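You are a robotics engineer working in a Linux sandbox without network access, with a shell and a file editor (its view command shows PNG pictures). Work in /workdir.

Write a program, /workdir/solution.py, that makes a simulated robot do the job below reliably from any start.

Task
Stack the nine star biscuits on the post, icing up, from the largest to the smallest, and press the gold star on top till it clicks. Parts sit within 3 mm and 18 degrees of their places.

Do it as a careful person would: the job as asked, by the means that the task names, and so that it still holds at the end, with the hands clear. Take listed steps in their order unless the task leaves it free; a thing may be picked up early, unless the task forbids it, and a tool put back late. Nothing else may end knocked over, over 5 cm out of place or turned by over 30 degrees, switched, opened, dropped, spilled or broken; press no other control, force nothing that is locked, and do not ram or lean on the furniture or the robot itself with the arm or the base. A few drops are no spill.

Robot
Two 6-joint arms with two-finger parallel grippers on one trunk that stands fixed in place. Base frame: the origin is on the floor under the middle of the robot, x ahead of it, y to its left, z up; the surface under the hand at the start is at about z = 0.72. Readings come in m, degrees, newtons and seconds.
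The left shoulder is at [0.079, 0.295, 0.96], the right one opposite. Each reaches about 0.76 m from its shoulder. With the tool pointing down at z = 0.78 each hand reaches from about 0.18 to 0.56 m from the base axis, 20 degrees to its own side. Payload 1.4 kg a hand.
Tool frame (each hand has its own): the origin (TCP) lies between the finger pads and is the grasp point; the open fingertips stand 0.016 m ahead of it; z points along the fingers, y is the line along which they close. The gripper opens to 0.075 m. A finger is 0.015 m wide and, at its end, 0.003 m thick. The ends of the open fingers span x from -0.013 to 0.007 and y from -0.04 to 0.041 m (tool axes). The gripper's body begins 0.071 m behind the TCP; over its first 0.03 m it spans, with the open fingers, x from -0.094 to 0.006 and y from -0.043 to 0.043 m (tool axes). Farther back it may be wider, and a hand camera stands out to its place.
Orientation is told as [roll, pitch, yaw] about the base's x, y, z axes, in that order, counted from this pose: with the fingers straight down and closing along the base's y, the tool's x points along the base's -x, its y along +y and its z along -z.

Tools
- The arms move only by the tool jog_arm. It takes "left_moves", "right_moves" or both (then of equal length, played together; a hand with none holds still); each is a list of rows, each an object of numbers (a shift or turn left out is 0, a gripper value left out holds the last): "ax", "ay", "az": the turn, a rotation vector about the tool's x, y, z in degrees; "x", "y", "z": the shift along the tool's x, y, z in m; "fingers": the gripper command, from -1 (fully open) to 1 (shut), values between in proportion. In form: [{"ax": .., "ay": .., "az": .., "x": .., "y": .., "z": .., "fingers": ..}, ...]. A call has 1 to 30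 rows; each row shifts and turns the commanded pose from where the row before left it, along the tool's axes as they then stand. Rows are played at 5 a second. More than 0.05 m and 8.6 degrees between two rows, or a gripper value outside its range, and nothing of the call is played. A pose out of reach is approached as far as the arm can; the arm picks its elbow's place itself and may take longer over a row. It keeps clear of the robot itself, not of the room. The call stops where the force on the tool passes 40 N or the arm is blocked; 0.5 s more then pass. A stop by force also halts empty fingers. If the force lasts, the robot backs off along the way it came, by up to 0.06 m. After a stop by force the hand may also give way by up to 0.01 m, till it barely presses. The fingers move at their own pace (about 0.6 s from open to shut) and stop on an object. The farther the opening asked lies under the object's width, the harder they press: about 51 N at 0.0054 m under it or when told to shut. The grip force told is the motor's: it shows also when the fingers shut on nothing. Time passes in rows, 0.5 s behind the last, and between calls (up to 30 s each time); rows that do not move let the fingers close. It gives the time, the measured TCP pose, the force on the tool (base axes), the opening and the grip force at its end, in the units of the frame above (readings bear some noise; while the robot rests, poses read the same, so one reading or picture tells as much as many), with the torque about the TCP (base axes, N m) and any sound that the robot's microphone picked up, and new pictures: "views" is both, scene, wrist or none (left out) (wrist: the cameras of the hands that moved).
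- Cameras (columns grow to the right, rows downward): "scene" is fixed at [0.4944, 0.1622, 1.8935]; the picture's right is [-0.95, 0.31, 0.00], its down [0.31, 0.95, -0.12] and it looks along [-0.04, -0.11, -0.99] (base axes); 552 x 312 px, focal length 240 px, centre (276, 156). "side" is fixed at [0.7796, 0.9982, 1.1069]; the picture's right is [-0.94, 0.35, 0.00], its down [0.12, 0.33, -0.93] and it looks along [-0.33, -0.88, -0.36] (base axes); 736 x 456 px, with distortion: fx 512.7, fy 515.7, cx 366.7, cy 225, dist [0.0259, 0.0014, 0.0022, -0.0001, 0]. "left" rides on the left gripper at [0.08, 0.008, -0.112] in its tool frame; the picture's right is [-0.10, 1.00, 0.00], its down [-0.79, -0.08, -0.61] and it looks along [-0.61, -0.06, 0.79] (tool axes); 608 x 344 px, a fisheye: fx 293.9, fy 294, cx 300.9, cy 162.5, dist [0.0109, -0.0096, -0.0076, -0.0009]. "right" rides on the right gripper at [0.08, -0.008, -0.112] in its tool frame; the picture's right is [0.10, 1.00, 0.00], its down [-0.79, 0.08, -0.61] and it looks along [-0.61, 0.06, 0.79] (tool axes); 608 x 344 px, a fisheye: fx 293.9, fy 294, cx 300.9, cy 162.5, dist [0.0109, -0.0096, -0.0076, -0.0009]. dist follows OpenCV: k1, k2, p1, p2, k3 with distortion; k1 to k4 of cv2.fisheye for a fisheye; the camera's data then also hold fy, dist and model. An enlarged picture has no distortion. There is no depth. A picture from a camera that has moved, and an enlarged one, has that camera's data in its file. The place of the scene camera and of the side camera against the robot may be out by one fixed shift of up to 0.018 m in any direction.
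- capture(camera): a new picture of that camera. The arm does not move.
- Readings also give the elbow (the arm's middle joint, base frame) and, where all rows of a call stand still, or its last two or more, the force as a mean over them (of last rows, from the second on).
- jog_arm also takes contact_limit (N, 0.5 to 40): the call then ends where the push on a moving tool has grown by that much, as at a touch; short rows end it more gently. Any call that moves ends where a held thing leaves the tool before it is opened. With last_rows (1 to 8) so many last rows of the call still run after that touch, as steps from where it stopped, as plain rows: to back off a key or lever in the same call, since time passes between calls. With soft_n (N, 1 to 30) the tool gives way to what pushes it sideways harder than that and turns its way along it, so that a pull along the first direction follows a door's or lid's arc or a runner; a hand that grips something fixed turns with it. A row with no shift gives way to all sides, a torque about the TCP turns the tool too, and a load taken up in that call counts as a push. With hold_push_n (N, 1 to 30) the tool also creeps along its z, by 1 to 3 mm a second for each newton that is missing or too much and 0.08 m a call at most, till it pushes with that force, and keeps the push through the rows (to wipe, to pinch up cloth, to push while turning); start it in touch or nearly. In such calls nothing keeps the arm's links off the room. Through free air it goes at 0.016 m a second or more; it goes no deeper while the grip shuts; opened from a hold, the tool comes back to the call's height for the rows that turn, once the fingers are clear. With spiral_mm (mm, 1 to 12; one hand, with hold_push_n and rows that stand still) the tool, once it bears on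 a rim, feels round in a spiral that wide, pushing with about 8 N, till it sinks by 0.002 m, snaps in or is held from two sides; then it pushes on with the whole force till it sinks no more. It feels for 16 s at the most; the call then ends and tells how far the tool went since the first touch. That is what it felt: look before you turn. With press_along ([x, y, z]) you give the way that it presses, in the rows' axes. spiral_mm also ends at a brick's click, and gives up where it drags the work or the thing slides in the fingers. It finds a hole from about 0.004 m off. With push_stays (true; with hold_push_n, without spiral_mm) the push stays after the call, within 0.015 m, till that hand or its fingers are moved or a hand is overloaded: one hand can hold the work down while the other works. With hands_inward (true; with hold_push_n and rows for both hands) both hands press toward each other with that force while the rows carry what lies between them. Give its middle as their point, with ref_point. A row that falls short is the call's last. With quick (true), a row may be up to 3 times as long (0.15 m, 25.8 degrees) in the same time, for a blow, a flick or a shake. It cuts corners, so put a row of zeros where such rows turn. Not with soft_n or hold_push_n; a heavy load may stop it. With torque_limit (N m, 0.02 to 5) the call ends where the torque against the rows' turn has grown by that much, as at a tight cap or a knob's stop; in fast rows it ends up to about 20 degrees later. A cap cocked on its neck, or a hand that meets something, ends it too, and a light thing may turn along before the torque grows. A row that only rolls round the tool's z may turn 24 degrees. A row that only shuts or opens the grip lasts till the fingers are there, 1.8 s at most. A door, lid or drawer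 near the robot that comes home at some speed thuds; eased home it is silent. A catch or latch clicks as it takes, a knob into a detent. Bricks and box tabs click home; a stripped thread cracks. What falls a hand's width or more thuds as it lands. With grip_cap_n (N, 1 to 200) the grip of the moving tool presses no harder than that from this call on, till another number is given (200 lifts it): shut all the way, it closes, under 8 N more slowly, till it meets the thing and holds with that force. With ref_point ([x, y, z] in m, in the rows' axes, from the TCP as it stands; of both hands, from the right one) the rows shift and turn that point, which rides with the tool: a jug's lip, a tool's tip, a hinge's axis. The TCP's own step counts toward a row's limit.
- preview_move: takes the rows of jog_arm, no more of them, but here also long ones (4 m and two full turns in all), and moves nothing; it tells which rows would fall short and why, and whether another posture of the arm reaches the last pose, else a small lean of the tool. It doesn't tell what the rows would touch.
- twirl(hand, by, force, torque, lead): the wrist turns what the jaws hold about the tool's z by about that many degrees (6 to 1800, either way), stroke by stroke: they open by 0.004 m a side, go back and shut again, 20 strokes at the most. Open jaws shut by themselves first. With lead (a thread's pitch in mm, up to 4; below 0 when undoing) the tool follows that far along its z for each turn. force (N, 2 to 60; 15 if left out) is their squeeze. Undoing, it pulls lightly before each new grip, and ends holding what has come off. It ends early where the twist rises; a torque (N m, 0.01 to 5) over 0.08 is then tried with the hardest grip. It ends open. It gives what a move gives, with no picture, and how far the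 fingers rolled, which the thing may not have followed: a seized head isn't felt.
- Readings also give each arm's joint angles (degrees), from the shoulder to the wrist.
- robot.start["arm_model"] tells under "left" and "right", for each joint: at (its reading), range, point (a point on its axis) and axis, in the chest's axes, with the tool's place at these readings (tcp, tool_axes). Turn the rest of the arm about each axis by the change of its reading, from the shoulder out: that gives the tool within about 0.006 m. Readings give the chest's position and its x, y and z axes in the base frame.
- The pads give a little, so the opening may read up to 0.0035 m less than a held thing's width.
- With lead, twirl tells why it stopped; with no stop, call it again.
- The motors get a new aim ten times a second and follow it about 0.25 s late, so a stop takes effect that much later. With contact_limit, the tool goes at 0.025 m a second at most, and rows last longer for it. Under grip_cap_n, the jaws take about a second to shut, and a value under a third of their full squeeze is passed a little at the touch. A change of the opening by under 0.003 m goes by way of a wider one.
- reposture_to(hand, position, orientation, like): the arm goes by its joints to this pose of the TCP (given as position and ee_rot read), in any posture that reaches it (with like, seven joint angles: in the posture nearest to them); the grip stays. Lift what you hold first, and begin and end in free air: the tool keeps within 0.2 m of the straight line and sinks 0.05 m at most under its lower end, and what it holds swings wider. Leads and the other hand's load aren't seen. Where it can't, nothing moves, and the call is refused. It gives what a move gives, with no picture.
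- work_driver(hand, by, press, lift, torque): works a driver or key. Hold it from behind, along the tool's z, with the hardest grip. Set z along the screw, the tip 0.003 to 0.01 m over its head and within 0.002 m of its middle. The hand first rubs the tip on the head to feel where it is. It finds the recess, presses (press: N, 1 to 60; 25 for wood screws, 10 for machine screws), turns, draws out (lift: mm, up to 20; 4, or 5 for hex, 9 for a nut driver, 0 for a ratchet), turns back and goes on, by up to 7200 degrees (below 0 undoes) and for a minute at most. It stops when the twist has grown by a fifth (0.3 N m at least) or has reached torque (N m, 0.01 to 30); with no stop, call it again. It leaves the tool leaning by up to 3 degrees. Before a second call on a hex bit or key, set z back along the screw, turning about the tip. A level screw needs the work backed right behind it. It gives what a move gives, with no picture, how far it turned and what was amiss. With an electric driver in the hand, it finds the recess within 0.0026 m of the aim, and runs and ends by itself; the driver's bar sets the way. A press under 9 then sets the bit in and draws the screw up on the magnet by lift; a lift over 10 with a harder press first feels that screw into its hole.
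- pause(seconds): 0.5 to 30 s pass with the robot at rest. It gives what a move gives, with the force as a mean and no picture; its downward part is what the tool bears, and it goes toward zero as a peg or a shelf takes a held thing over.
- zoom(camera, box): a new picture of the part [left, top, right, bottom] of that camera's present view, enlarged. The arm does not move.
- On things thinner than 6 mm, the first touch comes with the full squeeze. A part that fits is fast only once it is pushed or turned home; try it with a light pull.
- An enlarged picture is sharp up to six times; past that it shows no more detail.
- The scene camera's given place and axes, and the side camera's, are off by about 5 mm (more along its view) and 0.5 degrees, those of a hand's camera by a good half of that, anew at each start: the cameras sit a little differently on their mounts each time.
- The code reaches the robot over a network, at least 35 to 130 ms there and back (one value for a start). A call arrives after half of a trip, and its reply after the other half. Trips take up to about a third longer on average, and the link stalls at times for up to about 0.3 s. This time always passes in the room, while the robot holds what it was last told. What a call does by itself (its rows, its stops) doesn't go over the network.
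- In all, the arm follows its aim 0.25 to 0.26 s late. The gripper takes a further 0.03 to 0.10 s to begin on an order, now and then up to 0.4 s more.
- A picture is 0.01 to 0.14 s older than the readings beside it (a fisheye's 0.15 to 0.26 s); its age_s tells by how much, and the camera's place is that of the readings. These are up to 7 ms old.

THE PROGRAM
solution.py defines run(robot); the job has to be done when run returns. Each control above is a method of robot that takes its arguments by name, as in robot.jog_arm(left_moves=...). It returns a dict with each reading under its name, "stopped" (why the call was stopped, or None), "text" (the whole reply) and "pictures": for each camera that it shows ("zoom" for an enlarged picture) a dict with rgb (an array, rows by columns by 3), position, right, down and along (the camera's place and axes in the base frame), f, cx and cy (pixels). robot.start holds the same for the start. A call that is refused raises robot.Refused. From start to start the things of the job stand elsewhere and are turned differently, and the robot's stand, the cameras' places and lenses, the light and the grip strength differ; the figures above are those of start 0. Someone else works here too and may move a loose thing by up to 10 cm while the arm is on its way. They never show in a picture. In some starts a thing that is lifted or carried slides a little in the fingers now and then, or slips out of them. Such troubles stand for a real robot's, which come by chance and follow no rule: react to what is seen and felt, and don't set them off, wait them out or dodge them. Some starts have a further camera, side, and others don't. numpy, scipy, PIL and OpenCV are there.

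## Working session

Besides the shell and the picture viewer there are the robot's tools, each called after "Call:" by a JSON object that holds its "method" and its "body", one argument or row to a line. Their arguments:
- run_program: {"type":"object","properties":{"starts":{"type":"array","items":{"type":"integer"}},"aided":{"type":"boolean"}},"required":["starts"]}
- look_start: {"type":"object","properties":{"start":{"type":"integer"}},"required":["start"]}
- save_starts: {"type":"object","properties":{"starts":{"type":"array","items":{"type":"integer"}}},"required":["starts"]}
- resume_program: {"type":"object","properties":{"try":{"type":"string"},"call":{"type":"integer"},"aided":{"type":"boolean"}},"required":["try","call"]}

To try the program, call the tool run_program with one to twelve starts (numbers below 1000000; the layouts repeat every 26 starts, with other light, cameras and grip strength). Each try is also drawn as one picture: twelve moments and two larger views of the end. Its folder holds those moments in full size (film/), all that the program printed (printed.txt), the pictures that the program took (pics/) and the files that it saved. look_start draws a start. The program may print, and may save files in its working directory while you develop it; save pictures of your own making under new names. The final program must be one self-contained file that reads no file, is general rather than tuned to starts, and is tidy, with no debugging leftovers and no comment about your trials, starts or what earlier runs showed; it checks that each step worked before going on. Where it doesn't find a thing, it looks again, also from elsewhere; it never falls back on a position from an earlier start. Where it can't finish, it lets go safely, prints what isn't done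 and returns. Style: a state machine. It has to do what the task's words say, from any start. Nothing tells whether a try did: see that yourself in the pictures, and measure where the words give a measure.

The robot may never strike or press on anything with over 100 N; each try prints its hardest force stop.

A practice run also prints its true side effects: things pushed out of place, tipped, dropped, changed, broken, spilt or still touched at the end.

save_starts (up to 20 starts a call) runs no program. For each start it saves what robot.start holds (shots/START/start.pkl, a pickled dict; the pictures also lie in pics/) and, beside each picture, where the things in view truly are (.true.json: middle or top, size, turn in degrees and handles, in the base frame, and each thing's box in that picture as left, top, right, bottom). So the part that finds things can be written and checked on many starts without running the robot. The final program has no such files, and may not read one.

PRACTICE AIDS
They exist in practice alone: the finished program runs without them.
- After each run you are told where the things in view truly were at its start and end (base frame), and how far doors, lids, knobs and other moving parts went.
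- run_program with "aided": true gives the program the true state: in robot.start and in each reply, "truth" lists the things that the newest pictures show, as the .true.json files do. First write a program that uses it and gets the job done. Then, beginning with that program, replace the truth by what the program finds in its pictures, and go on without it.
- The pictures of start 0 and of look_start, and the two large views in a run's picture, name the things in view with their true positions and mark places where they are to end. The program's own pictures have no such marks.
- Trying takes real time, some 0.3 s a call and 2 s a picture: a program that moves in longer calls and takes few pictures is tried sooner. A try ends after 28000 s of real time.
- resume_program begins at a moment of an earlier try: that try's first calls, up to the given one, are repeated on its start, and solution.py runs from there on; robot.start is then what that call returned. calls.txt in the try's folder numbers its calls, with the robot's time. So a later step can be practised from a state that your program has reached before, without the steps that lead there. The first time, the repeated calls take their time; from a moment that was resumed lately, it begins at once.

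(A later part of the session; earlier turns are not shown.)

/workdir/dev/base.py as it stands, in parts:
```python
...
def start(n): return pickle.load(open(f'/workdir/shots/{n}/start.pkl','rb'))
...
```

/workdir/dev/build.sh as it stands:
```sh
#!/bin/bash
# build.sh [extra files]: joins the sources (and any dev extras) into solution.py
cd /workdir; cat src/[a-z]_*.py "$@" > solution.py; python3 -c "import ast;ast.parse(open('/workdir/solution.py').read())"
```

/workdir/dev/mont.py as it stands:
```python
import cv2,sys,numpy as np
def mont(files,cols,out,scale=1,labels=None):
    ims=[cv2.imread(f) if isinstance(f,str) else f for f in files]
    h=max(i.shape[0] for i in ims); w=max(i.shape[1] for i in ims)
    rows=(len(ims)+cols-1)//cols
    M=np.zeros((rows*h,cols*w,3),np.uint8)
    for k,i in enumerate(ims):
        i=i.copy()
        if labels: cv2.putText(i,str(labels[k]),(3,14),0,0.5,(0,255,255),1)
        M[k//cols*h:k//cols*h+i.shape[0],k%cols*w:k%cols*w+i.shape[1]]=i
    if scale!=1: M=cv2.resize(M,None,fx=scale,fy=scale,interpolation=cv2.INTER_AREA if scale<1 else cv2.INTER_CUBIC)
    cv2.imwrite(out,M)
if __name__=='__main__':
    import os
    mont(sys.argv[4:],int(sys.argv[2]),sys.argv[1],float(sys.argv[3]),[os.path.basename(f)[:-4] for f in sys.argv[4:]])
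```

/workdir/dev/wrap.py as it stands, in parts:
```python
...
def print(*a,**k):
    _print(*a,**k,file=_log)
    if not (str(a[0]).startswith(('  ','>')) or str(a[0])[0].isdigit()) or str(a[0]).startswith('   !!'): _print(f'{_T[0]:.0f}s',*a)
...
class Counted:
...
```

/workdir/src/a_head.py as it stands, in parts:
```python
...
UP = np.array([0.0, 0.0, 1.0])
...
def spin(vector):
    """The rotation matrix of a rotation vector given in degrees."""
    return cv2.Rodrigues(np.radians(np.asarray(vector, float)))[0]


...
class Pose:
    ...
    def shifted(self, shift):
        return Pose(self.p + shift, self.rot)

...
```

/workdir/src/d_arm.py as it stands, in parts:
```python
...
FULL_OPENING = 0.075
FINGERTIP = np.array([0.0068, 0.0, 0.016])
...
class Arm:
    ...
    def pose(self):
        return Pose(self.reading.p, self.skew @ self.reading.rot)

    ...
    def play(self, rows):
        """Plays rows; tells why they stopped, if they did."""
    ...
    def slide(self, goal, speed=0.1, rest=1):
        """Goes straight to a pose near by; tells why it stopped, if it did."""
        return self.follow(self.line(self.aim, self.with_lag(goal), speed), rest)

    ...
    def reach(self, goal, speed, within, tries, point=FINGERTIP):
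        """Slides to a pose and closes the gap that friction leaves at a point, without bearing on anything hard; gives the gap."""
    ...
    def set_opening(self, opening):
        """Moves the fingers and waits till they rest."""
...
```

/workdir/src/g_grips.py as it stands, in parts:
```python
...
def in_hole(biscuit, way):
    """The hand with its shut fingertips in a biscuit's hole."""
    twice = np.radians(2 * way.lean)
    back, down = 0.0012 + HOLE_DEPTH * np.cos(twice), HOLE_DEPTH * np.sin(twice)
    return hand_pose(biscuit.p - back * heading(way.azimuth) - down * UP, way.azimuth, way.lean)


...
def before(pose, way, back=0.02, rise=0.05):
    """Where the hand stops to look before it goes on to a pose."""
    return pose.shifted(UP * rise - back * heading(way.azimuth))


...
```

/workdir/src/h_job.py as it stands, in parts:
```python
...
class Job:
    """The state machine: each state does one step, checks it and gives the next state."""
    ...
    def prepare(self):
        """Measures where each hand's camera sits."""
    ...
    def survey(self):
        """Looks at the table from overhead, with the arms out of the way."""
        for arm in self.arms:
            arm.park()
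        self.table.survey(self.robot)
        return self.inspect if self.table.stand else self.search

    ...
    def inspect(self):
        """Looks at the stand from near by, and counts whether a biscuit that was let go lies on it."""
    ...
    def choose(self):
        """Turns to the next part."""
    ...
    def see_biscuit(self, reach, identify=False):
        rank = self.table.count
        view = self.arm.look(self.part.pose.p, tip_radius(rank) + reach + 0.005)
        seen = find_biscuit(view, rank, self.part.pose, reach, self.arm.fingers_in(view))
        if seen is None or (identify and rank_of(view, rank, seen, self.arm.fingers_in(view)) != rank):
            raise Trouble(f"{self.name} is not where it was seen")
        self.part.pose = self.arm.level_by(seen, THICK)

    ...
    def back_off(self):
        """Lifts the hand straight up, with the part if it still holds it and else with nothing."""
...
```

View /workdir/dev/m.png

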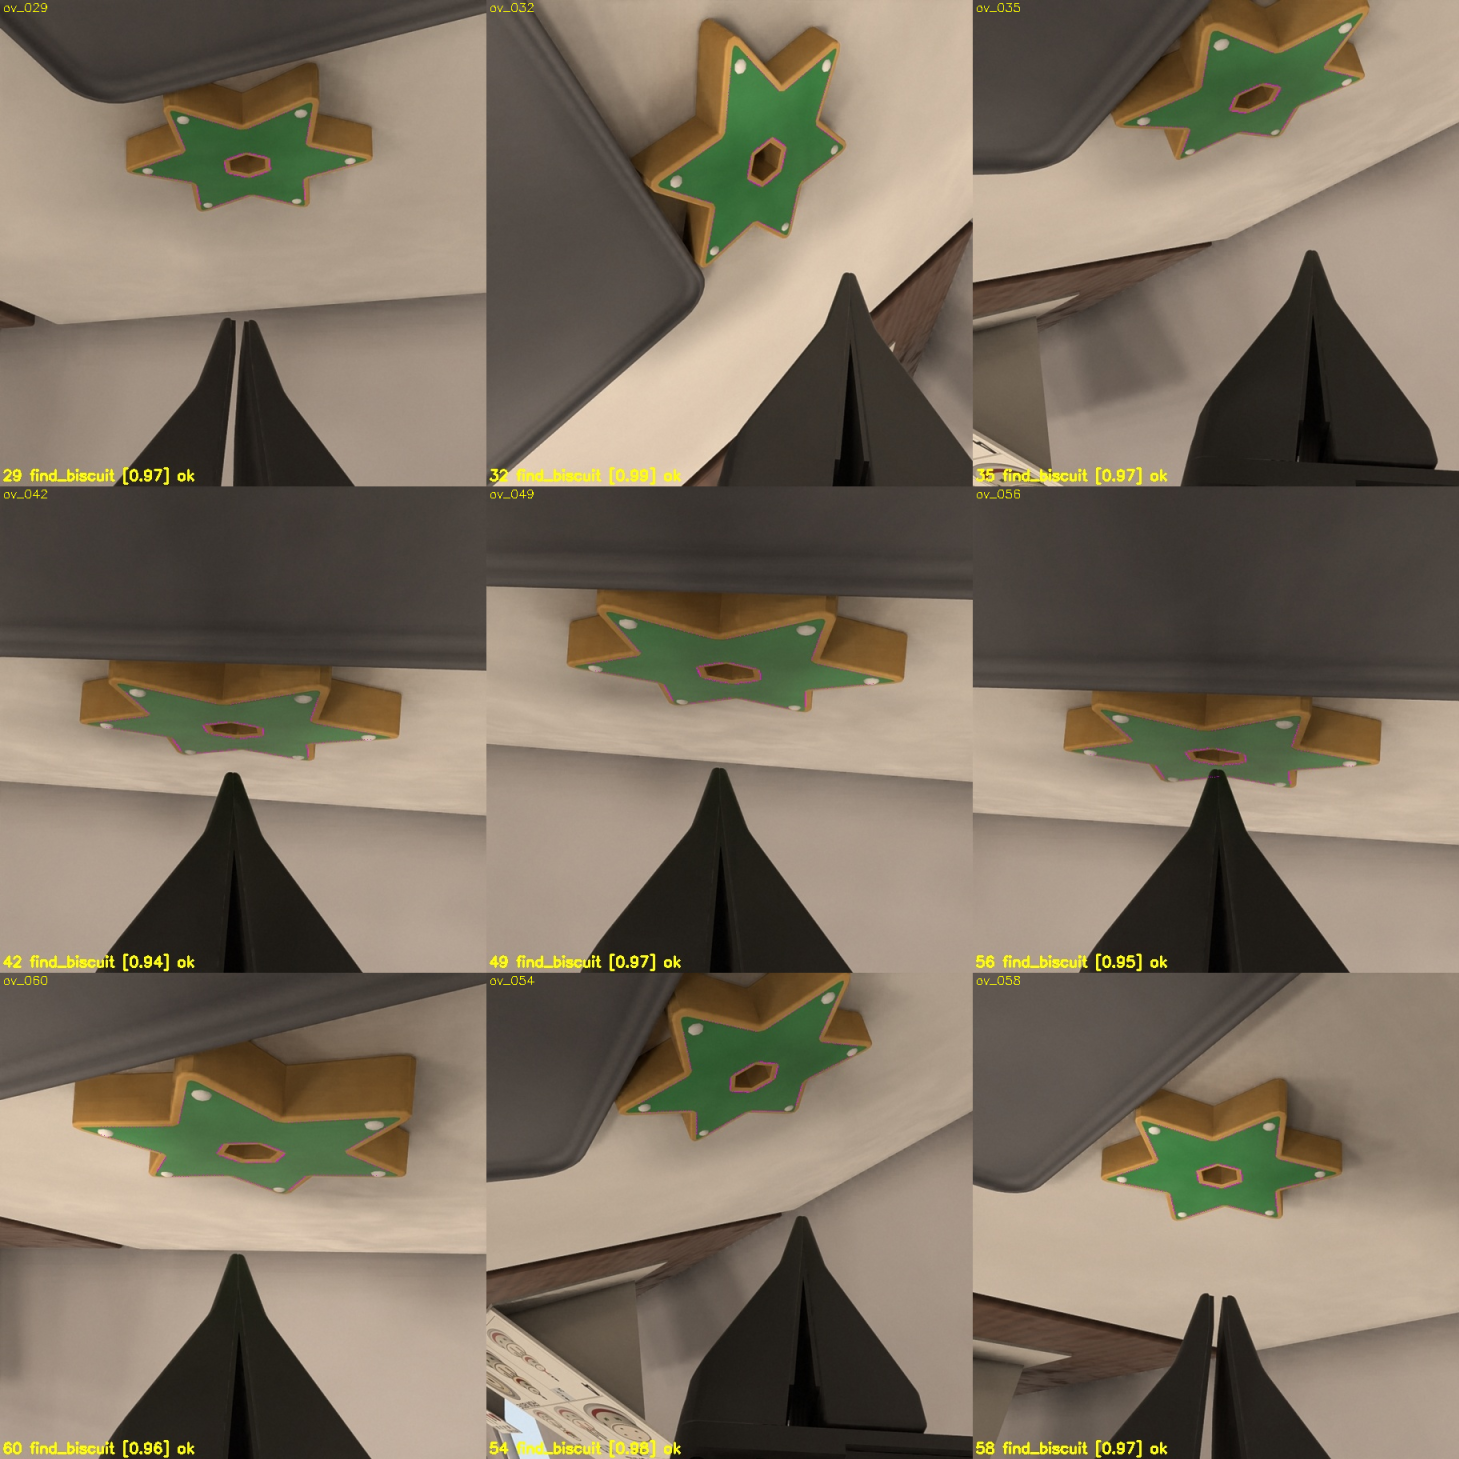

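```bash
cd /workdir; cat > /tmp/p1.py <<'E'
import pickle,numpy as np,sys
np.set_printoptions(precision=1,suppress=True,linewidth=200)
M,st=pickle.load(open(f'/workdir/runs/{sys.argv[1]}/moves.pkl','rb'))
t0,t1=float(sys.argv[2]),float(sys.argv[3])
for side,t,ap,ar,rp,rr,j,F,rest,n in M:
    if t0<=t<=t1: print(side,t,'read',rp*1000,'lag',(ap-rp)*1000,'F',F,'j',j,n)
E
python3 /tmp/p1.py 039_start81 225 270; sed -n 176,186p runs/039_start81/calls.txt; r=runs/039_start81; python3 dev/mont.py dev/m.png 3 0.8 $r/ov_062.jpg $r/ov_063.jpg $r/ov_066.jpg; head -c 3000 $r/printed.txt; ls $r
```

```text
left 225.1 read [668.2  19.7 742. ] lag [-2.7  0.2  1.5] F [0.2, -0.6, 0.2] j [25.5 79.3 41.4 11.5 95.   7.1] 1
left 226.3 read [667.7  19.7 742.1] lag [-2.1  0.   3.3] F [-0.1, -0.9, -0.5] j [25.6 79.3 41.3 11.8 95.   7.1] 1
left 227.5 read [667.   19.9 744.2] lag [-1.  -0.3  2.5] F [-1.2, 0.9, -0.9] j [25.6 79.3 40.6 12.8 95.3  7. ] 1
left 235.3 read [660.1  23.  768.2] lag [ 0.3 -1.5  4. ] F [2.0, -1.6, -0.4] j [25.7 73.5 46.7 12.8 95.3  7. ] 3
left 239.8 read [392.5  29.  919.2] lag [-0.7 -3.6 -4.1] F [-0.9, 0.3, 0.6] j [ 41.1   7.2 122.2   2.8  97.4   9.3] 17
left 242.3 read [469.  -15.5 916.5] lag [-0.4 -1.7 -3.5] F [-0.1, 1.0, -0.3] j [39.4 25.6 98.2  9.4 98.1  9.6] 6
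left 244.0 read [465.6 -17.7 886.9] lag [-2.3 -1.7 -3.9] F [-0.4, 0.3, 1.4] j [ 40.1  28.  101.7   3.8  98.8  10.3] 3
left 245.0 read [464.4 -16.9 886.7] lag [-0.8 -2.3 -0.3] F [1.2, -0.3, -0.5] j [ 40.2  28.  101.3   4.7  99.2  10.4] 1
left 246.0 read [464.2 -17.1 886.6] lag [ 0.2 -2.3  0.9] F [-1.3, 0.3, -0.6] j [ 40.2  28.  101.3   4.7  99.3  10.4] 1
left 247.2 read [465.8 -16.6 887.5] lag [-0.4 -2.9  1.3] F [0.2, -0.6, 0.9] j [ 40.1  28.  101.1   4.8  99.5  10.3] 1
left 248.5 read [464.1 -18.6 887.4] lag [-1.  -2.6  3.3] F [0.3, -1.7, -0.1] j [ 40.4  27.8 101.9   3.6  99.5  10.6] 1
left 250.2 read [463.2 -19.3 878.2] lag [-1.3 -1.8 -1.7] F [0.7, 0.2, -0.1] j [ 40.6  28.7 102.8   2.   99.6  10.6] 3
left 253.8 read [391.3  23.8 922. ] lag [-0.9 -1.7 -2.2] F [-0.2, -0.9, 0.3] j [ 41.9   7.6 120.8   4.3  98.2  10. ] 6
left 257.5 read [462.6 285.4 799.9] lag [-2.8 -0.  -4. ] F [0.8, 0.6, -0.6] j [ -1.1  22.2 131.9 -14.4  80.2  -8.3] 12
left 260.1 read [469.  277.9 758.6] lag [ 1.  -1.6 -1.9] F [0.8, 0.0, 0.1] j [  1.4  31.3 131.4 -23.1  84.6  -4.6] 3
left 261.7 read [470.3 274.2 743.2] lag [-2.9  0.1 -3.4] F [0.5, 1.2, 0.6] j [  2.1  34.8 131.8 -27.7  85.1  -4. ] 3
left 262.7 read [469.4 275.5 742.3] lag [-4.2  0.5 -3.3] F [0.1, -0.2, 1.3] j [  2.1  34.7 131.8 -27.5  85.7  -3.9] 1
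left 266.1 read [468.  273.3 742.8] lag [-0.1  0.6  0.1] F [-0.5, 0.0, 0.5] j [  2.3  34.5 132.  -27.3  85.4  -4. ] 1
left 267.7 read [467.2 273.  772.3] lag [2.7 0.8 2. ] F [-0.4, 0.0, 0.2] j [  2.3  28.2 131.7 -20.4  85.4  -3.9] 4
176 257.5 s jog_arm
177 257.5 s zoom
178 258.7 s jog_arm
179 260.1 s jog_arm
180 260.2 s zoom
181 261.7 s jog_arm
182 262.7 s jog_arm
183 263.7 s jog_arm
184 264.9 s jog_arm
185 266.1 s jog_arm
186 267.7 s jog_arm
56s    !! thud None
264s    !! crash None
265s pick: the fingertips missed the hole of biscuit 7
318s approach: biscuit 7 is not where it was seen
373s approach: biscuit 7 is not where it was seen
428s approach: biscuit 7 is not where it was seen
482s approach: biscuit 7 is not where it was seen
482s Not done: 6 of 9 biscuits are stacked, and the gold star was not seen clicked on the post.
491s end 491.2 283
calls.txt
film
film.png
log.txt
look_000.pkl
look_001.pkl
look_002.pkl
look_003.pkl
look_004.pkl
look_005.pkl
look_006.pkl
look_007.pkl
look_008.pkl
look_009.pkl
look_010.pkl
look_011.pkl
look_012.pkl
look_013.pkl
look_014.pkl
look_015.pkl
look_016.pkl
look_017.pkl
look_018.pkl
look_019.pkl
look_020.pkl
look_021.pkl
look_022.pkl
look_023.pkl
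look_024.pkl
look_025.pkl
look_026.pkl
look_027.pkl
look_028.pkl
look_029.pkl
look_030.pkl
look_031.pkl
look_032.pkl
look_033.pkl
look_034.pkl
look_035.pkl
look_036.pkl
look_037.pkl
look_038.pkl
look_039.pkl
look_040.pkl
look_041.pkl
look_042.pkl
look_043.pkl
look_044.pkl
look_045.pkl
look_046.pkl
look_047.pkl
look_048.pkl
look_049.pkl
look_050.pkl
look_051.pkl
look_052.pkl
look_053.pkl
look_054.pkl
look_055.pkl
look_056.pkl
look_057.pkl
look_058.pkl
look_059.pkl
look_060.pkl
look_061.pkl
look_062.pkl
look_063.pkl
look_064.pkl
look_065.pkl
look_066.pkl
look_067.pkl
look_068.pkl
look_069.pkl
look_070.pkl
look_071.pkl
look_072.pkl
look_073.pkl
look_074.pkl
look_075.pkl
moves.pkl
ov_000.jpg
ov_001.jpg
ov_002.jpg
ov_003.jpg
ov_004.jpg
ov_005.jpg
ov_006.jpg
ov_007.jpg
ov_008.jpg
ov_009.jpg
ov_010.jpg
ov_011.jpg
ov_012.jpg
ov_013.jpg
ov_014.jpg
ov_015.jpg
ov_016.jpg
ov_017.jpg
ov_018.jpg
ov_019.jpg
ov_020.jpg
ov_021.jpg
ov_022.jpg
ov_023.jpg
ov_024.jpg
ov_025.jpg
ov_026.jpg
ov_027.jpg
ov_028.jpg
ov_029.jpg
ov_030.jpg
ov_031.jpg
ov_032.jpg
ov_033.jpg
ov_034.jpg
ov_035.jpg
ov_036.jpg
ov_037.jpg
ov_038.jpg
ov_039.jpg
ov_040.jpg
ov_041.jpg
ov_042.jpg
ov_043.jpg
ov_044.jpg
ov_045.jpg
ov_046.jpg
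ov_047.jpg
ov_048.jpg
ov_049.jpg
ov_050.jpg
ov_051.jpg
ov_052.jpg
ov_053.jpg
ov_054.jpg
ov_055.jpg
ov_056.jpg
ov_057.jpg
ov_058.jpg
ov_059.jpg
ov_060.jpg
ov_061.jpg
ov_062.jpg
ov_063.jpg
ov_064.jpg
ov_065.jpg
ov_066.jpg
ov_067.jpg
ov_068.jpg
ov_069.jpg
ov_070.jpg
ov_071.jpg
ov_072.jpg
ov_073.jpg
ov_074.jpg
ov_075.jpg
pics
printed.txt
solution.py
```

View /workdir/dev/m.png

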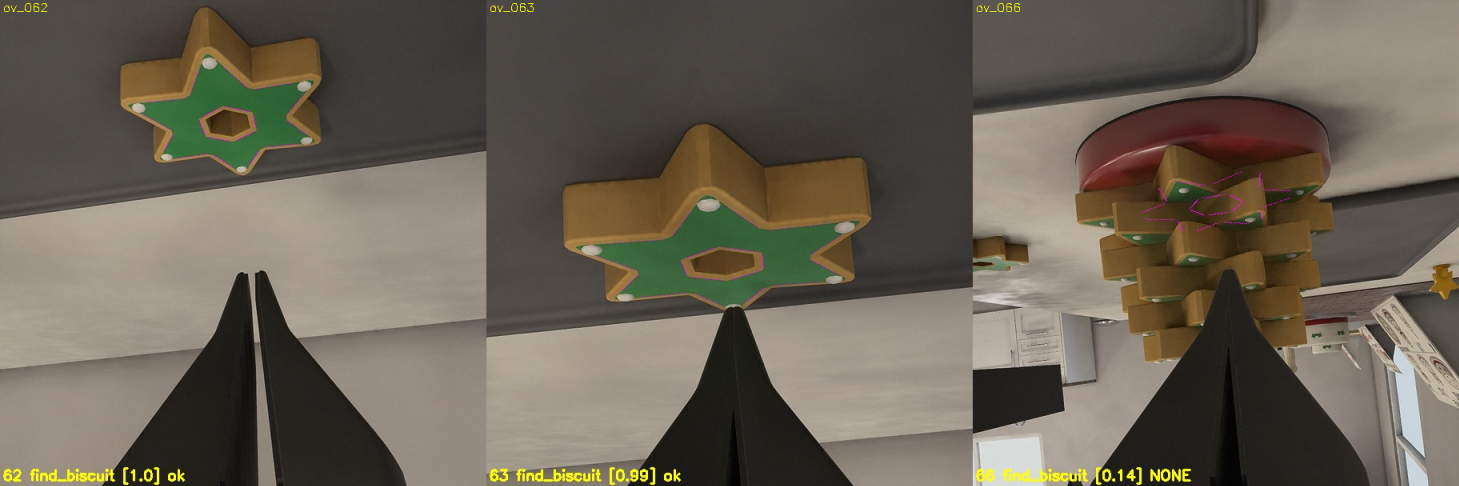

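```bash
cd /workdir; cat > solution.py <<'E'
def run(robot):
    def show(l,r): print(l,r['t'],'open',r['left_opening'],'grip',r['left_finger_force'],'F',r['left_wrist_force'],r['left_position'],r.get('heard'))
    show('start',robot.start)
    r=robot.zoom(camera='left',box=[200,150,400,300])
    f=1-2*0.0105/0.075
    show('a',robot.jog_arm(left_moves=[{'fingers':f},{}]))
    show('b',robot.jog_arm(left_moves=[{}]))
    r=robot.zoom(camera='left',box=[200,150,400,300])
E
```

```text
(no output)
```

Call:
{"method": "resume_program", "body": {
  "try": "039_start81",
  "call": 182
}}

```text
start 81: the program ran to its end; ended at 265 s after 4 calls; force stops 0; side effects: star biscuit7 is still touched; picture: runs/040_start81/film.png
truly, at the start (base frame, m): iced star biscuit middle [0.556, -0.18, 0.73], turned -70.0 degrees; iced star biscuit middle [0.394, 0.379, 0.73], turned -38.0 degrees; iced star biscuit middle [0.422, 0.134, 0.73], turned 36.0 degrees; iced star biscuit middle [0.568, -0.332, 0.73], turned -43.0 degrees; iced star biscuit middle [0.356, -0.346, 0.726], turned -120.0 degrees; iced star biscuit middle [0.674, 0.022, 0.726], turned 40.0 degrees; iced star biscuit middle [0.475, 0.276, 0.73], turned -71.0 degrees; iced star biscuit middle [0.303, -0.09, 0.726], turned -120.0 degrees; iced star biscuit middle [0.332, 0.219, 0.73], turned -89.0 degrees; gold star finial middle [0.684, -0.49, 0.743], turned 171.0 degrees; baking sheet middle [0.416, 0.256, 0.724], turned -98.0 degrees; biscuit tree stand middle [0.47, -0.02, 0.79], turned -90.0 degrees; baking sheet middle [0.52, -0.295, 0.724], turned -90.0 degrees
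truly, at the end (base frame, m): iced star biscuit middle [0.47, -0.02, 0.742], turned -31.0 degrees; iced star biscuit middle [0.47, -0.02, 0.754], turned -90.0 degrees; iced star biscuit middle [0.47, -0.02, 0.766], turned 30.0 degrees; iced star biscuit middle [0.47, -0.02, 0.778], turned -30.0 degrees; iced star biscuit middle [0.47, -0.02, 0.79], turned -90.0 degrees; iced star biscuit middle [0.47, -0.02, 0.802], turned 32.0 degrees; iced star biscuit middle [0.478, 0.275, 0.73], turned -72.0 degrees; iced star biscuit middle [0.303, -0.09, 0.726], turned -120.0 degrees; iced star biscuit middle [0.332, 0.219, 0.73], turned -89.0 degrees; gold star finial middle [0.684, -0.49, 0.743], turned 171.0 degrees; baking sheet middle [0.416, 0.256, 0.724], turned -98.0 degrees; biscuit tree stand middle [0.47, -0.02, 0.79], turned -90.0 degrees
start 262.7 open 0.0 grip 43.5 F [-0.1, 0.3, 0.8] [0.4691, 0.2754, 0.7425] None
a 263.8 open 0.0066 grip 0.0 F [0.5, -0.5, 0.7] [0.4721, 0.2751, 0.7443] None
b 264.6 open 0.0066 grip 0.1 F [-0.2, -0.5, 0.7] [0.4721, 0.2751, 0.7443] None
```

```bash
cd /workdir; cat > solution.py <<'E'
def run(robot):
    def show(l,r):
        print(l,r['t'],'open',r['left_opening'],'grip',r['left_finger_force'],'F',r['left_wrist_force'],r['left_position'],r.get('heard'))
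        return r.get('heard')
    show('start',robot.start)
    f=1-2*0.0105/0.075
    for i in range(25):
        if show('a',robot.jog_arm(left_moves=[{'fingers':f},{}])): break
        if show('b',robot.jog_arm(left_moves=[{'fingers':1},{}])): break
        robot.jog_arm(left_moves=[{'z':0.0003,'x':0.0003}])
E
```

```text
(no output)
```

Call:
{"method": "resume_program", "body": {
  "try": "039_start81",
  "call": 182
}}

```text
start 81: the program ran to its end; ended at 264 s after 1 calls; force stops 0; side effects: star biscuit7 broken; picture: runs/041_start81/film.png
truly, at the start (base frame, m): iced star biscuit middle [0.556, -0.18, 0.73], turned -70.0 degrees; iced star biscuit middle [0.394, 0.379, 0.73], turned -38.0 degrees; iced star biscuit middle [0.422, 0.134, 0.73], turned 36.0 degrees; iced star biscuit middle [0.568, -0.332, 0.73], turned -43.0 degrees; iced star biscuit middle [0.356, -0.346, 0.726], turned -120.0 degrees; iced star biscuit middle [0.674, 0.022, 0.726], turned 40.0 degrees; iced star biscuit middle [0.475, 0.276, 0.73], turned -71.0 degrees; iced star biscuit middle [0.303, -0.09, 0.726], turned -120.0 degrees; iced star biscuit middle [0.332, 0.219, 0.73], turned -89.0 degrees; gold star finial middle [0.684, -0.49, 0.743], turned 171.0 degrees; baking sheet middle [0.416, 0.256, 0.724], turned -98.0 degrees; biscuit tree stand middle [0.47, -0.02, 0.79], turned -90.0 degrees; baking sheet middle [0.52, -0.295, 0.724], turned -90.0 degrees
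truly, at the end (base frame, m): iced star biscuit middle [0.47, -0.02, 0.742], turned -31.0 degrees; iced star biscuit middle [0.47, -0.02, 0.754], turned -90.0 degrees; iced star biscuit middle [0.47, -0.02, 0.766], turned 30.0 degrees; iced star biscuit middle [0.47, -0.02, 0.778], turned -30.0 degrees; iced star biscuit middle [0.47, -0.02, 0.79], turned -90.0 degrees; iced star biscuit middle [0.47, -0.02, 0.802], turned 32.0 degrees; iced star biscuit middle [2.65, 4.75, -59.994], turned -72.0 degrees; iced star biscuit middle [0.303, -0.09, 0.726], turned -120.0 degrees; iced star biscuit middle [0.334, 0.219, 0.73], turned -89.0 degrees; gold star finial middle [0.684, -0.49, 0.743], turned 171.0 degrees; baking sheet middle [0.419, 0.257, 0.724], turned -98.0 degrees; biscuit tree stand middle [0.47, -0.02, 0.79], turned -90.0 degrees
start 262.7 open 0.0 grip 43.5 F [-0.1, 0.3, 0.8] [0.4691, 0.2754, 0.7425] None
a 263.9 open 0.0099 grip 0.1 F [-0.4, -0.7, -0.1] [0.4695, 0.2734, 0.7453] crash
```

```bash
cd /workdir; cat > dev/x5.py <<'E'
def fing(o): return {'fingers':float(1-2*o/FULL_OPENING)}
VARS={'direct':[fing(0.0105),{}],'two':[fing(0.006),{},fing(0.0105),{}]}
def run(robot):
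    rng=np.random.default_rng(int(robot.start['left_position'][0]*1e4))
    J=Job(Counted(robot));J.prepare();J.survey();J.inspect()
    out=open('stress.txt','w',buffering=1);tot={v:[0,0] for v in VARS}
    for rank in range(9):
        J.table.biscuits=[p for p in J.table.biscuits if p.rank>rank-0.5];J.table.count=rank;J.tries=0
        try:
            s=J.choose()
            while s==J.approach: s=s()
            if s!=J.pick or J.way.lean>44: continue
            arm,way=J.arm,J.way;fr=spin(-UP*way.azimuth)
            arm.set_opening(0.0)
            for cyc in range(10):
                arm.reach(before(in_hole(J.part.pose, way), way, 0.0, 0.016), 0.1, 0.003, 1)
                J.see_biscuit(0.01)
                g=in_hole(J.part.pose, way)
                off=np.array([rng.uniform(-2,1),rng.uniform(-1.5,1.5),rng.uniform(-2.5,0.5)])/1000
                arm.heard=''
                arm.reach(g.shifted(fr.T@off),0.03,0.0009,2)
                pre=arm.heard
                v=list(VARS)[rng.integers(len(VARS))]
                p0=arm.pose.p;lag=fr@(arm.aim.p-arm.reading.p)*1000;at=fr@(arm.pose(FINGERTIP)-g(FINGERTIP))*1000;F=np.array(arm.reply[arm.side+'_wrist_force'])
                arm.play(VARS[v])
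                broke='crash' in arm.heard
                _print(v,rank,way.lean,*np.round(off*1000,1),*np.round(at,1),*np.round(lag,1),F[2],*np.round(fr@(arm.pose.p-p0)*1000,1),arm.opening*1000,int(broke),int(bool(pre)),file=out)
                tot[v][0]+=1;tot[v][1]+=broke
                arm.set_opening(0.0)
                if broke: break
            arm.slide(arm.pose.shifted(UP*0.03))
        except Trouble as e:
            print('   trouble',e);J.back_off()
    print('result',tot)
E
dev/build.sh dev/wrap.py dev/x5.py
```

```text
(no output)
```

Call:
{"method": "run_program", "body": {
  "starts": [81,55,46,47]
}}

```text
start 81: the program ran to its end; ended at 669 s after 476 calls; force stops 1, the hardest at 91 N; side effects: star biscuit9 broken; picture: runs/042_start81/film.png
truly, at the start (base frame, m): iced star biscuit middle [0.556, -0.18, 0.73], turned -70.0 degrees; iced star biscuit middle [0.394, 0.379, 0.73], turned -38.0 degrees; iced star biscuit middle [0.422, 0.134, 0.73], turned 36.0 degrees; iced star biscuit middle [0.568, -0.332, 0.73], turned -43.0 degrees; iced star biscuit middle [0.356, -0.346, 0.726], turned -120.0 degrees; iced star biscuit middle [0.674, 0.022, 0.726], turned 40.0 degrees; iced star biscuit middle [0.475, 0.276, 0.73], turned -71.0 degrees; iced star biscuit middle [0.303, -0.09, 0.726], turned -120.0 degrees; iced star biscuit middle [0.332, 0.219, 0.73], turned -89.0 degrees; gold star finial middle [0.684, -0.49, 0.743], turned 171.0 degrees; baking sheet middle [0.416, 0.256, 0.724], turned -98.0 degrees; biscuit tree stand middle [0.47, -0.02, 0.79], turned -90.0 degrees; baking sheet middle [0.52, -0.295, 0.724], turned -90.0 degrees
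truly, at the end (base frame, m): iced star biscuit middle [0.553, -0.177, 0.73], turned -70.0 degrees; iced star biscuit middle [0.406, 0.374, 0.73], turned -37.0 degrees; iced star biscuit middle [0.436, 0.121, 0.73], turned 36.0 degrees; iced star biscuit middle [0.556, -0.339, 0.73], turned -42.0 degrees; iced star biscuit middle [0.36, -0.34, 0.726], turned -119.0 degrees; iced star biscuit middle [0.674, 0.022, 0.726], turned 40.0 degrees; iced star biscuit middle [0.401, 0.292, 0.73], turned -34.0 degrees; iced star biscuit middle [0.305, -0.092, 0.726], turned -121.0 degrees; iced star biscuit middle [4.65, 4.75, -59.994], turned -90.0 degrees; gold star finial middle [0.684, -0.49, 0.743], turned 171.0 degrees; baking sheet middle [0.432, 0.249, 0.724], turned -96.0 degrees; biscuit tree stand middle [0.47, -0.02, 0.79], turned -90.0 degrees
667s    !! crash stopped in row 1 (left hand): the force on the tool passed its limit at 91 N (the readings are from after the stop); the commanded pose is now the measured one
669s result {'direct': [31, 1], 'two': [30, 0]}

start 55: the program ran to its end; ended at 827 s after 573 calls; force stops 0; side effects: star biscuit9 broken; picture: runs/042_start55/film.png
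truly, at the start (base frame, m): iced star biscuit middle [0.556, -0.18, 0.73], turned -70.0 degrees; iced star biscuit middle [0.394, 0.379, 0.73], turned -38.0 degrees; iced star biscuit middle [0.422, 0.134, 0.73], turned 36.0 degrees; iced star biscuit middle [0.568, -0.332, 0.73], turned -43.0 degrees; iced star biscuit middle [0.356, -0.346, 0.726], turned -120.0 degrees; iced star biscuit middle [0.674, 0.022, 0.726], turned 40.0 degrees; iced star biscuit middle [0.475, 0.276, 0.73], turned -71.0 degrees; iced star biscuit middle [0.303, -0.09, 0.726], turned -120.0 degrees; iced star biscuit middle [0.332, 0.219, 0.73], turned -89.0 degrees; gold star finial middle [0.684, -0.49, 0.743], turned 171.0 degrees; baking sheet middle [0.416, 0.256, 0.724], turned -98.0 degrees; biscuit tree stand middle [0.47, -0.02, 0.79], turned -90.0 degrees; baking sheet middle [0.52, -0.295, 0.724], turned -90.0 degrees
truly, at the end (base frame, m): iced star biscuit middle [0.547, -0.177, 0.73], turned -71.0 degrees; iced star biscuit middle [0.399, 0.381, 0.73], turned -39.0 degrees; iced star biscuit middle [0.426, 0.132, 0.73], turned 36.0 degrees; iced star biscuit middle [0.564, -0.334, 0.73], turned -43.0 degrees; iced star biscuit middle [0.366, -0.344, 0.726], turned -116.0 degrees; iced star biscuit middle [0.674, 0.022, 0.726], turned 40.0 degrees; iced star biscuit middle [0.48, 0.273, 0.73], turned -72.0 degrees; iced star biscuit middle [0.298, -0.092, 0.726], turned -120.0 degrees; iced star biscuit middle [4.65, 4.75, -59.994], turned -89.0 degrees; gold star finial middle [0.684, -0.49, 0.743], turned 171.0 degrees; baking sheet middle [0.417, 0.257, 0.724], turned -98.0 degrees; biscuit tree stand middle [0.47, -0.02, 0.79], turned -90.0 degrees
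825s    !! crash None
827s result {'direct': [38, 1], 'two': [33, 0]}

start 46: the program ran to its end; ended at 854 s after 545 calls; force stops 0; side effects: none; picture: runs/042_start46/film.png
truly, at the start (base frame, m): iced star biscuit middle [0.47, -0.073, 0.73], turned -71.0 degrees; iced star biscuit middle [0.534, 0.481, 0.73], turned -35.0 degrees; iced star biscuit middle [0.6, 0.258, 0.73], turned -75.0 degrees; iced star biscuit middle [0.479, -0.225, 0.73], turned -44.0 degrees; iced star biscuit middle [0.378, -0.317, 0.73], turned -39.0 degrees; iced star biscuit middle [0.509, 0.352, 0.73], turned -71.0 degrees; iced star biscuit middle [0.621, 0.383, 0.73], turned -68.0 degrees; iced star biscuit middle [0.417, -0.484, 0.726], turned 110.0 degrees; iced star biscuit middle [0.345, 0.19, 0.726], turned -47.0 degrees; gold star finial middle [0.625, -0.379, 0.743], turned 21.0 degrees; baking sheet middle [0.432, -0.188, 0.724], turned -91.0 degrees; cake pillar middle [0.445, -0.845, 0.794], turned -90.0 degrees; cake pillar middle [0.445, -0.895, 0.794], turned -90.0 degrees
truly, at the end (base frame, m): iced star biscuit middle [0.458, -0.071, 0.73], turned -72.0 degrees; iced star biscuit middle [0.541, 0.476, 0.73], turned -36.0 degrees; iced star biscuit middle [0.595, 0.258, 0.73], turned -76.0 degrees; iced star biscuit middle [0.479, -0.225, 0.73], turned -44.0 degrees; iced star biscuit middle [0.385, -0.316, 0.73], turned -36.0 degrees; iced star biscuit middle [0.514, 0.351, 0.73], turned -72.0 degrees; iced star biscuit middle [0.628, 0.444, 0.73], turned -68.0 degrees; iced star biscuit middle [0.422, -0.486, 0.726], turned 110.0 degrees; iced star biscuit middle [0.345, 0.188, 0.726], turned -47.0 degrees; gold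 star finial middle [0.625, -0.379, 0.743], turned 21.0 degrees; biscuit tree stand middle [0.47, 0.08, 0.79], turned -90.0 degrees; baking sheet middle [0.564, 0.359, 0.724], turned -94.0 degrees; baking sheet middle [0.432, -0.188, 0.724], turned -91.0 degrees
854s result {'direct': [38, 0], 'two': [32, 0]}

start 47: the program ran to its end; ended at 1083 s after 687 calls; force stops 0; side effects: none; picture: runs/042_start47/film.png
truly, at the start (base frame, m): iced star biscuit middle [0.471, -0.188, 0.73], turned -50.0 degrees; iced star biscuit middle [0.519, 0.418, 0.73], turned -149.0 degrees; iced star biscuit middle [0.629, 0.198, 0.73], turned -66.0 degrees; iced star biscuit middle [0.535, -0.326, 0.73], turned -22.0 degrees; iced star biscuit middle [0.474, -0.448, 0.73], turned -18.0 degrees; iced star biscuit middle [0.524, 0.276, 0.73], turned -62.0 degrees; iced star biscuit middle [0.306, 0.025, 0.726], turned 179.0 degrees; iced star biscuit middle [0.353, -0.196, 0.73], turned -174.0 degrees; iced star biscuit middle [0.649, 0.003, 0.726], turned 175.0 degrees; gold star finial middle [0.449, -0.33, 0.747], turned -17.0 degrees; baking sheet middle [0.477, -0.308, 0.724], turned -70.0 degrees; biscuit tree stand middle [0.52, -0.02, 0.79], turned -90.0 degrees; baking sheet middle [0.578, 0.292, 0.724], turned -85.0 degrees
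truly, at the end (base frame, m): iced star biscuit middle [0.479, -0.184, 0.73], turned -50.0 degrees; iced star biscuit middle [0.518, 0.413, 0.73], turned -149.0 degrees; iced star biscuit middle [0.624, 0.199, 0.73], turned -67.0 degrees; iced star biscuit middle [0.526, -0.322, 0.73], turned -21.0 degrees; iced star biscuit middle [0.483, -0.452, 0.73], turned -17.0 degrees; iced star biscuit middle [0.526, 0.274, 0.73], turned -62.0 degrees; iced star biscuit middle [0.304, 0.025, 0.726], turned 179.0 degrees; iced star biscuit middle [0.352, -0.189, 0.73], turned -173.0 degrees; iced star biscuit middle [0.638, 0.003, 0.726], turned 175.0 degrees; gold star finial middle [0.449, -0.33, 0.747], turned -17.0 degrees; biscuit tree stand middle [0.52, -0.02, 0.79], turned -90.0 degrees; baking sheet middle [0.578, 0.292, 0.724], turned -85.0 degrees; baking sheet middle [0.478, -0.308, 0.724], turned -70.0 degrees
1083s result {'direct': [45, 0], 'two': [45, 0]}
```

```bash
cd /workdir; for s in 81 55; do tail -n 12 runs/042_start$s/stress.txt; echo; done; cat > /tmp/p2.py <<'E'
import glob,numpy as np,sys
np.set_printoptions(precision=2,suppress=True,linewidth=200)
R=[l.split() for f in glob.glob(f'/workdir/runs/{sys.argv[1]}_*/stress.txt') for l in open(f)]
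for v in sorted({r[0] for r in R}):
    A=np.array([[float(x) for x in r[1:]] for r in R if r[0]==v])
    at=A[:,5:8];d=A[:,12:15];o=A[:,15]
    print(v,len(A),'broke',A[:,16].sum(),'disp p50/90/99',np.percentile(np.linalg.norm(d,axis=1),[50,90,99]),'open',np.percentile(o,[1,10,50,90,99]))
    for lo,hi in((-4,-2),(-2,-1),(-1,0),(0,1),(1,4)):
        for xl,xh in((-4,-1),(-1,0),(0,4)):
            m=(at[:,2]>=lo)&(at[:,2]<hi)&(at[:,0]>=xl)&(at[:,0]<xh)
            if m.sum(): print('  z',lo,hi,'x',xl,xh,m.sum(),'d',d[m].mean(0),'max',np.linalg.norm(d[m],axis=1).max().round(1),'open',np.percentile(o[m],[0,50,100]))
E
python3 /tmp/p2.py 042; grep -h trouble runs/042_*/log.txt
```

```text
direct 4 36 0.6 0.9 -0.2 0.9 1.0 -0.8 -1.6 2.0 -0.2 -0.5 3.6 -0.1 2.3 6.6 0 0
two 7 42 -1.7 -0.0 -0.0 -1.1 0.8 -0.6 -5.7 -1.3 -2.8 1.3 2.0 -1.3 1.5 6.6 0 0
two 7 42 -1.8 -0.0 -1.1 -1.7 -0.1 -0.2 -4.4 0.8 -3.4 0.9 1.0 0.6 0.5 6.6 0 0
two 7 42 0.2 0.1 -2.3 0.6 0.2 -1.5 -2.2 -0.4 -1.4 0.5 3.9 -0.3 3.2 6.8999999999999995 0 0
direct 7 42 -0.4 0.9 -0.9 -0.2 0.9 -0.5 -1.2 -1.0 -1.1 0.6 2.6 -0.4 1.9 6.6 0 0
direct 7 42 -1.0 1.0 0.1 -0.1 0.4 0.7 -3.3 -0.8 -2.8 -0.6 0.3 -0.1 0.2 6.3 0 0
two 7 42 -1.5 0.9 -0.9 -1.1 1.2 -0.7 -4.9 0.9 -2.5 0.6 2.0 -0.1 1.4 6.6 0 0
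direct 7 42 -1.6 -1.2 -1.0 -2.2 -0.7 -0.4 -2.8 -2.1 -2.6 -0.4 1.1 -0.3 0.2 6.3 0 0
two 7 42 0.4 1.1 -0.7 0.2 0.7 -0.8 -1.9 -0.2 -1.5 -1.3 2.8 0.9 1.6 6.6 0 0
direct 7 42 0.5 1.0 -0.8 0.3 0.6 -1.0 -5.0 0.2 -3.8 0.9 1.7 -0.0 2.1 6.6 0 0
two 7 42 0.5 0.7 -2.4 1.3 0.6 -1.6 -3.0 -1.0 -3.6 -0.2 3.3 -0.4 1.8 6.6 0 0
direct 8 36 -0.4 0.5 -2.2 0.3 0.5 -1.0 -2.5 -1.0 -1.6 0.1 6.8 1.0 8.1 3.9 1 0

two 6 42 -1.2 1.2 -0.6 -0.7 1.2 -0.5 -4.1 0.3 -4.2 0.6 1.5 -0.3 1.2 6.5 0 0
direct 7 42 -1.9 0.0 -2.3 0.5 -0.4 -1.0 -6.5 0.2 -5.5 0.6 2.8 -0.1 1.8 6.5 0 0
direct 7 42 -1.7 -1.2 0.2 -2.0 -1.3 1.0 -3.8 0.6 -4.4 0.5 0.9 -0.5 0.2 6.6 0 0
direct 7 42 0.2 1.3 -1.4 -0.6 1.1 -0.5 -0.8 1.8 -3.1 0.0 2.7 0.1 1.4 6.5 0 0
direct 7 42 -1.7 -1.3 -0.8 -1.3 -1.7 0.0 -2.1 -1.0 -2.0 1.3 1.9 -0.4 1.9 6.5 0 0
two 7 42 -1.7 1.5 -2.3 -0.0 1.2 -1.4 -6.3 3.0 -4.6 1.1 0.9 0.3 1.6 6.5 0 0
two 7 42 -1.5 -0.1 -1.8 0.1 0.2 -1.3 -8.2 0.5 -5.9 0.4 1.9 0.2 2.4 6.6 0 0
two 7 42 -0.4 0.1 -1.0 -0.0 0.1 -1.6 -2.9 0.9 -2.3 0.6 2.9 -0.2 2.2 6.5 0 0
two 7 42 0.5 0.1 0.0 -0.2 0.3 -0.4 0.1 1.5 -0.9 -0.5 2.4 0.4 1.3 6.6 0 0
direct 7 42 -0.6 -1.2 -0.2 0.1 -0.9 0.6 -1.2 1.1 -1.7 0.0 0.1 0.0 0.2 6.5 0 0
two 7 42 -1.9 -0.0 -0.6 -2.2 -0.3 -0.3 -2.7 1.6 -3.6 1.2 1.6 -0.3 1.0 6.5 0 0
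direct 8 42 0.7 0.5 -2.0 1.6 -0.2 -1.1 -4.5 5.6 -9.1 0.2 3.1 -2.0 9.3 10.0 1 0

direct 152 broke 2.0 disp p50/90/99 [2.55 4.27 7.91] open [6.1 6.3 6.5 6.6 7.1]
  z -4 -2 x -4 -1 1 d [ 0.3 -0.2  1.4] max 1.4 open [6.5 6.5 6.5]
  z -4 -2 x 0 4 1 d [2.7 0.5 2. ] max 3.4 open [6.5 6.5 6.5]
  z -2 -1 x -4 -1 6 d [1.2  0.22 1.95] max 3.5 open [6.3  6.45 6.7 ]
  z -2 -1 x -1 0 10 d [ 2.47 -0.17  2.07] max 5.4 open [6.1 6.5 6.7]
  z -2 -1 x 0 4 22 d [ 2.7  -0.56  2.45] max 10.0 open [ 6.2  6.5 10. ]
  z -1 0 x -4 -1 17 d [1.51 0.06 1.04] max 3.7 open [6.2 6.4 6.6]
  z -1 0 x -1 0 34 d [ 2.46 -0.11  1.64] max 5.7 open [6.2 6.5 6.7]
  z -1 0 x 0 4 24 d [ 2.22 -0.09  1.88] max 10.6 open [3.9 6.5 6.7]
  z 0 1 x -4 -1 15 d [ 1.05 -0.17  0.71] max 2.7 open [6.2 6.4 6.9]
  z 0 1 x -1 0 8 d [1.25 0.11 0.74] max 3.4 open [6.2 6.4 6.7]
  z 0 1 x 0 4 11 d [ 1.14 -0.26  0.61] max 3.7 open [6.2 6.5 6.8]
  z 1 4 x -4 -1 2 d [ 1.3  -0.8   0.35] max 2.1 open [6.6  6.95 7.3 ]
  z 1 4 x 0 4 1 d [ 0.3 -0.5  0. ] max 0.6 open [6.6 6.6 6.6]
two 140 broke 0.0 disp p50/90/99 [2.6  4.22 5.33] open [6.34 6.4  6.55 6.8  8.89]
  z -4 -2 x -4 -1 1 d [ 2.3 -1.3  1.9] max 3.3 open [6.6 6.6 6.6]
  z -4 -2 x -1 0 1 d [ 3.8 -0.5  2.3] max 4.5 open [6.6 6.6 6.6]
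  z -2 -1 x -4 -1 4 d [0.98 0.47 1.73] max 3.6 open [6.5  6.55 6.7 ]
  z -2 -1 x -1 0 16 d [ 2.62 -0.43  1.87] max 5.4 open [6.4 6.5 6.7]
  z -2 -1 x 0 4 36 d [ 2.31 -0.12  2.09] max 5.1 open [6.4 6.6 7. ]
  z -1 0 x -4 -1 23 d [ 1.69 -0.29  1.03] max 4.0 open [6.4 6.6 6.9]
  z -1 0 x -1 0 20 d [ 1.74 -0.18  1.12] max 4.2 open [6.4 6.5 7. ]
  z -1 0 x 0 4 17 d [ 2.35 -0.32  1.84] max 7.5 open [ 6.4  6.6 10.1]
  z 0 1 x -4 -1 4 d [ 0.43 -0.03  0.17] max 0.8 open [6.6 6.6 6.7]
  z 0 1 x -1 0 4 d [ 1.02 -0.47  0.42] max 1.7 open [6.3 6.5 6.7]
  z 0 1 x 0 4 8 d [ 1.15 -0.01  0.56] max 3.0 open [6.3  6.45 7.  ]
  z 1 4 x -4 -1 3 d [0.57 0.07 0.13] max 1.0 open [6.5 6.7 7. ]
  z 1 4 x -1 0 1 d [ 2.1 -1.6  3.3] max 4.2 open [10.1 10.1 10.1]
  z 1 4 x 0 4 2 d [ 0.35  0.3  -0.25] max 1.3 open [6.4 6.6 6.8]
   trouble biscuit 7 is not where it was seen
   trouble biscuit 7 is not where it was seen
```

```bash
cd /workdir; awk '$17>7.05 || $17<6.15 {print FILENAME, $0}' runs/042_*/stress.txt | cut -c6-; echo; grep -B3 -A1 "^[a-z]* 7 " runs/042_start81/stress.txt | head -5; echo; grep " 6 " runs/042_start46/stress.txt | awk '$2==6'; grep -B14 trouble runs/042_start81/log.txt; grep -B8 trouble runs/042_start46/log.txt
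```

```text
042_start47/stress.txt two 8 42 0.3 1.2 -0.1 0.8 0.6 -0.8 -2.7 4.1 -3.7 -0.4 2.7 -0.7 7.0 10.1 0 0
042_start47/stress.txt direct 8 42 -1.9 -1.1 -2.4 -2.7 -0.4 2.0 -1.5 -0.7 -2.7 0.5 1.7 -1.1 0.5 7.3 0 0
042_start47/stress.txt two 8 42 -0.8 0.4 -0.1 -0.7 -0.0 2.4 -1.0 -1.7 -0.9 -0.3 2.1 -1.6 3.3 10.1 0 0
042_start55/stress.txt direct 0 42 -1.4 -0.7 -2.1 -0.8 -0.5 -1.4 -4.2 -2.0 -5.5 0.9 1.2 0.4 1.1 6.1000000000000005 0 0
042_start55/stress.txt direct 1 42 0.7 -0.3 -0.9 1.4 -0.2 -0.5 -1.9 0.2 -2.2 1.3 1.0 -0.4 0.6 6.1000000000000005 0 0
042_start55/stress.txt direct 8 42 0.7 0.5 -2.0 1.6 -0.2 -1.1 -4.5 5.6 -9.1 0.2 3.1 -2.0 9.3 10.0 1 0
042_start81/stress.txt direct 8 36 -0.4 0.5 -2.2 0.3 0.5 -1.0 -2.5 -1.0 -1.6 0.1 6.8 1.0 8.1 3.9 1 0

direct 4 36 -1.7 -0.2 0.0 -1.2 -1.0 -1.1 -3.9 3.5 -0.2 0.1 1.1 0.1 2.1 6.6 0 0
direct 4 36 -1.9 0.7 -0.7 -2.0 0.1 -0.1 -6.0 3.5 -3.7 -0.4 1.5 -0.3 1.0 6.6 0 0
direct 4 36 0.6 0.9 -0.2 0.9 1.0 -0.8 -1.6 2.0 -0.2 -0.5 3.6 -0.1 2.3 6.6 0 0
two 7 42 -1.7 -0.0 -0.0 -1.1 0.8 -0.6 -5.7 -1.3 -2.8 1.3 2.0 -1.3 1.5 6.6 0 0
two 7 42 -1.8 -0.0 -1.1 -1.7 -0.1 -0.2 -4.4 0.8 -3.4 0.9 1.0 0.6 0.5 6.6 0 0

   [52] biscuit [0.99] 340 [-1.5  1.  -0. ] [0.  0.1 0.8]
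   settle 1 0.6 [ 0.2 -0.1 -0.5] 0.1
   [53] biscuit [0.99] 338 [ 2.1 -0.3  0.2] [ 0.  -0.1 -0.6]
   settle 1 0.9 [ 0.4 -0.1  0.8] 0.4
   [54] biscuit [0.98] 341 [ 3.1  0.9 -0. ] [-0.   0.  -0.9]
   settle 2 1.5 [-0.5  0.8  1.2] 0.2
   [55] biscuit [0.99] 343 [-1.   0.5 -0. ] [-0.   0.1 -0.6]
   settle 0 0.9 [ 0.   0.6 -0.6] 0.5
   [56] biscuit [0.99] 345 [-4.6  0.5 -0. ] [ 0.1 -0.  -0.9]
   settle 2 0.6 [-0.3 -0.1  0.5] 0.3
537s approach k=5 left az=-21 lean=52 r0 s0 open=0.0 calls=387
   [57] biscuit [0.99] 358 [-6.9 -3.7 -2. ] [-0.7 -0.1  3.6]
546s approach k=6 left az=-12 lean=42 r0 s0 open=0.0 calls=390
   [58] biscuit [0.03] 9 None
   trouble biscuit 7 is not where it was seen
   [55] biscuit [0.99] 358 [0.9 0.7 0.1] [-0.1 -0.   1.2]
   settle 1 0.4 [ 0.4  0.1 -0.1] 0.3
   [56] biscuit [0.99] 358 [-1.3  0.7  1. ] [ 0.1 -0.  -1.9]
   settle 2 1.0 [0.4 0.5 0.7] 0.3
   [57] biscuit [1.0] 359 [ 0.3 -0.  -0.9] [-0.2 -0.1  0.4]
   settle 2 0.8 [ 0.8 -0.3  0.1] 0.2
621s approach k=6 left az=-8 lean=42 r0 s0 open=0.0 calls=391
   [58] biscuit [0.17] 62 None
   trouble biscuit 7 is not where it was seen
```

```bash
cd /workdir; cat > solution.py <<'E'
def run(robot):
    def show(l,r):
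        print(l,r['t'],'open',r['left_opening'],'grip',r['left_finger_force'],'F',r['left_wrist_force'],r['left_position'],r.get('heard'))
        return r.get('heard')
    f=lambda o:{'fingers':1-2*o/0.075}
    J=lambda *rows,**k:robot.jog_arm(left_moves=list(rows),**k)
    show('up',J({'z':-0.02,'x':-0.02},{}))
    for cap in (200,5,15):
        show(f'cap {cap} shut',J(f(0),{},{},grip_cap_n=cap))
        show(' 10.5',J(f(0.0105)))
        show(' ..',J({}))
        show(' shut',J(f(0),{},{}))
        show(' 70',J(f(0.07)))
        show(' ..',J({}))
        show(' shut',J(f(0),{},{},{},{}))
        show(' 6+',J(f(0.006)))
        show(' 7.5',J(f(0.0075)))
        show(' 9',J(f(0.009)))
        show(' shut',J(f(0),{},{}))
        show(' ramp',J(f(0.003),f(0.0045),f(0.006),f(0.0075),f(0.009)))
    show('shut',J(f(0),{},{}))
    show('down',J({'z':0.02,'x':0.02},{},{}))
    for o in (0.006,0.0105,0.014,0.02,0.03,0.05):
        if show(f'cap15 {o}',J(f(o),{},grip_cap_n=15)): break
E
```

```text
(no output)
```

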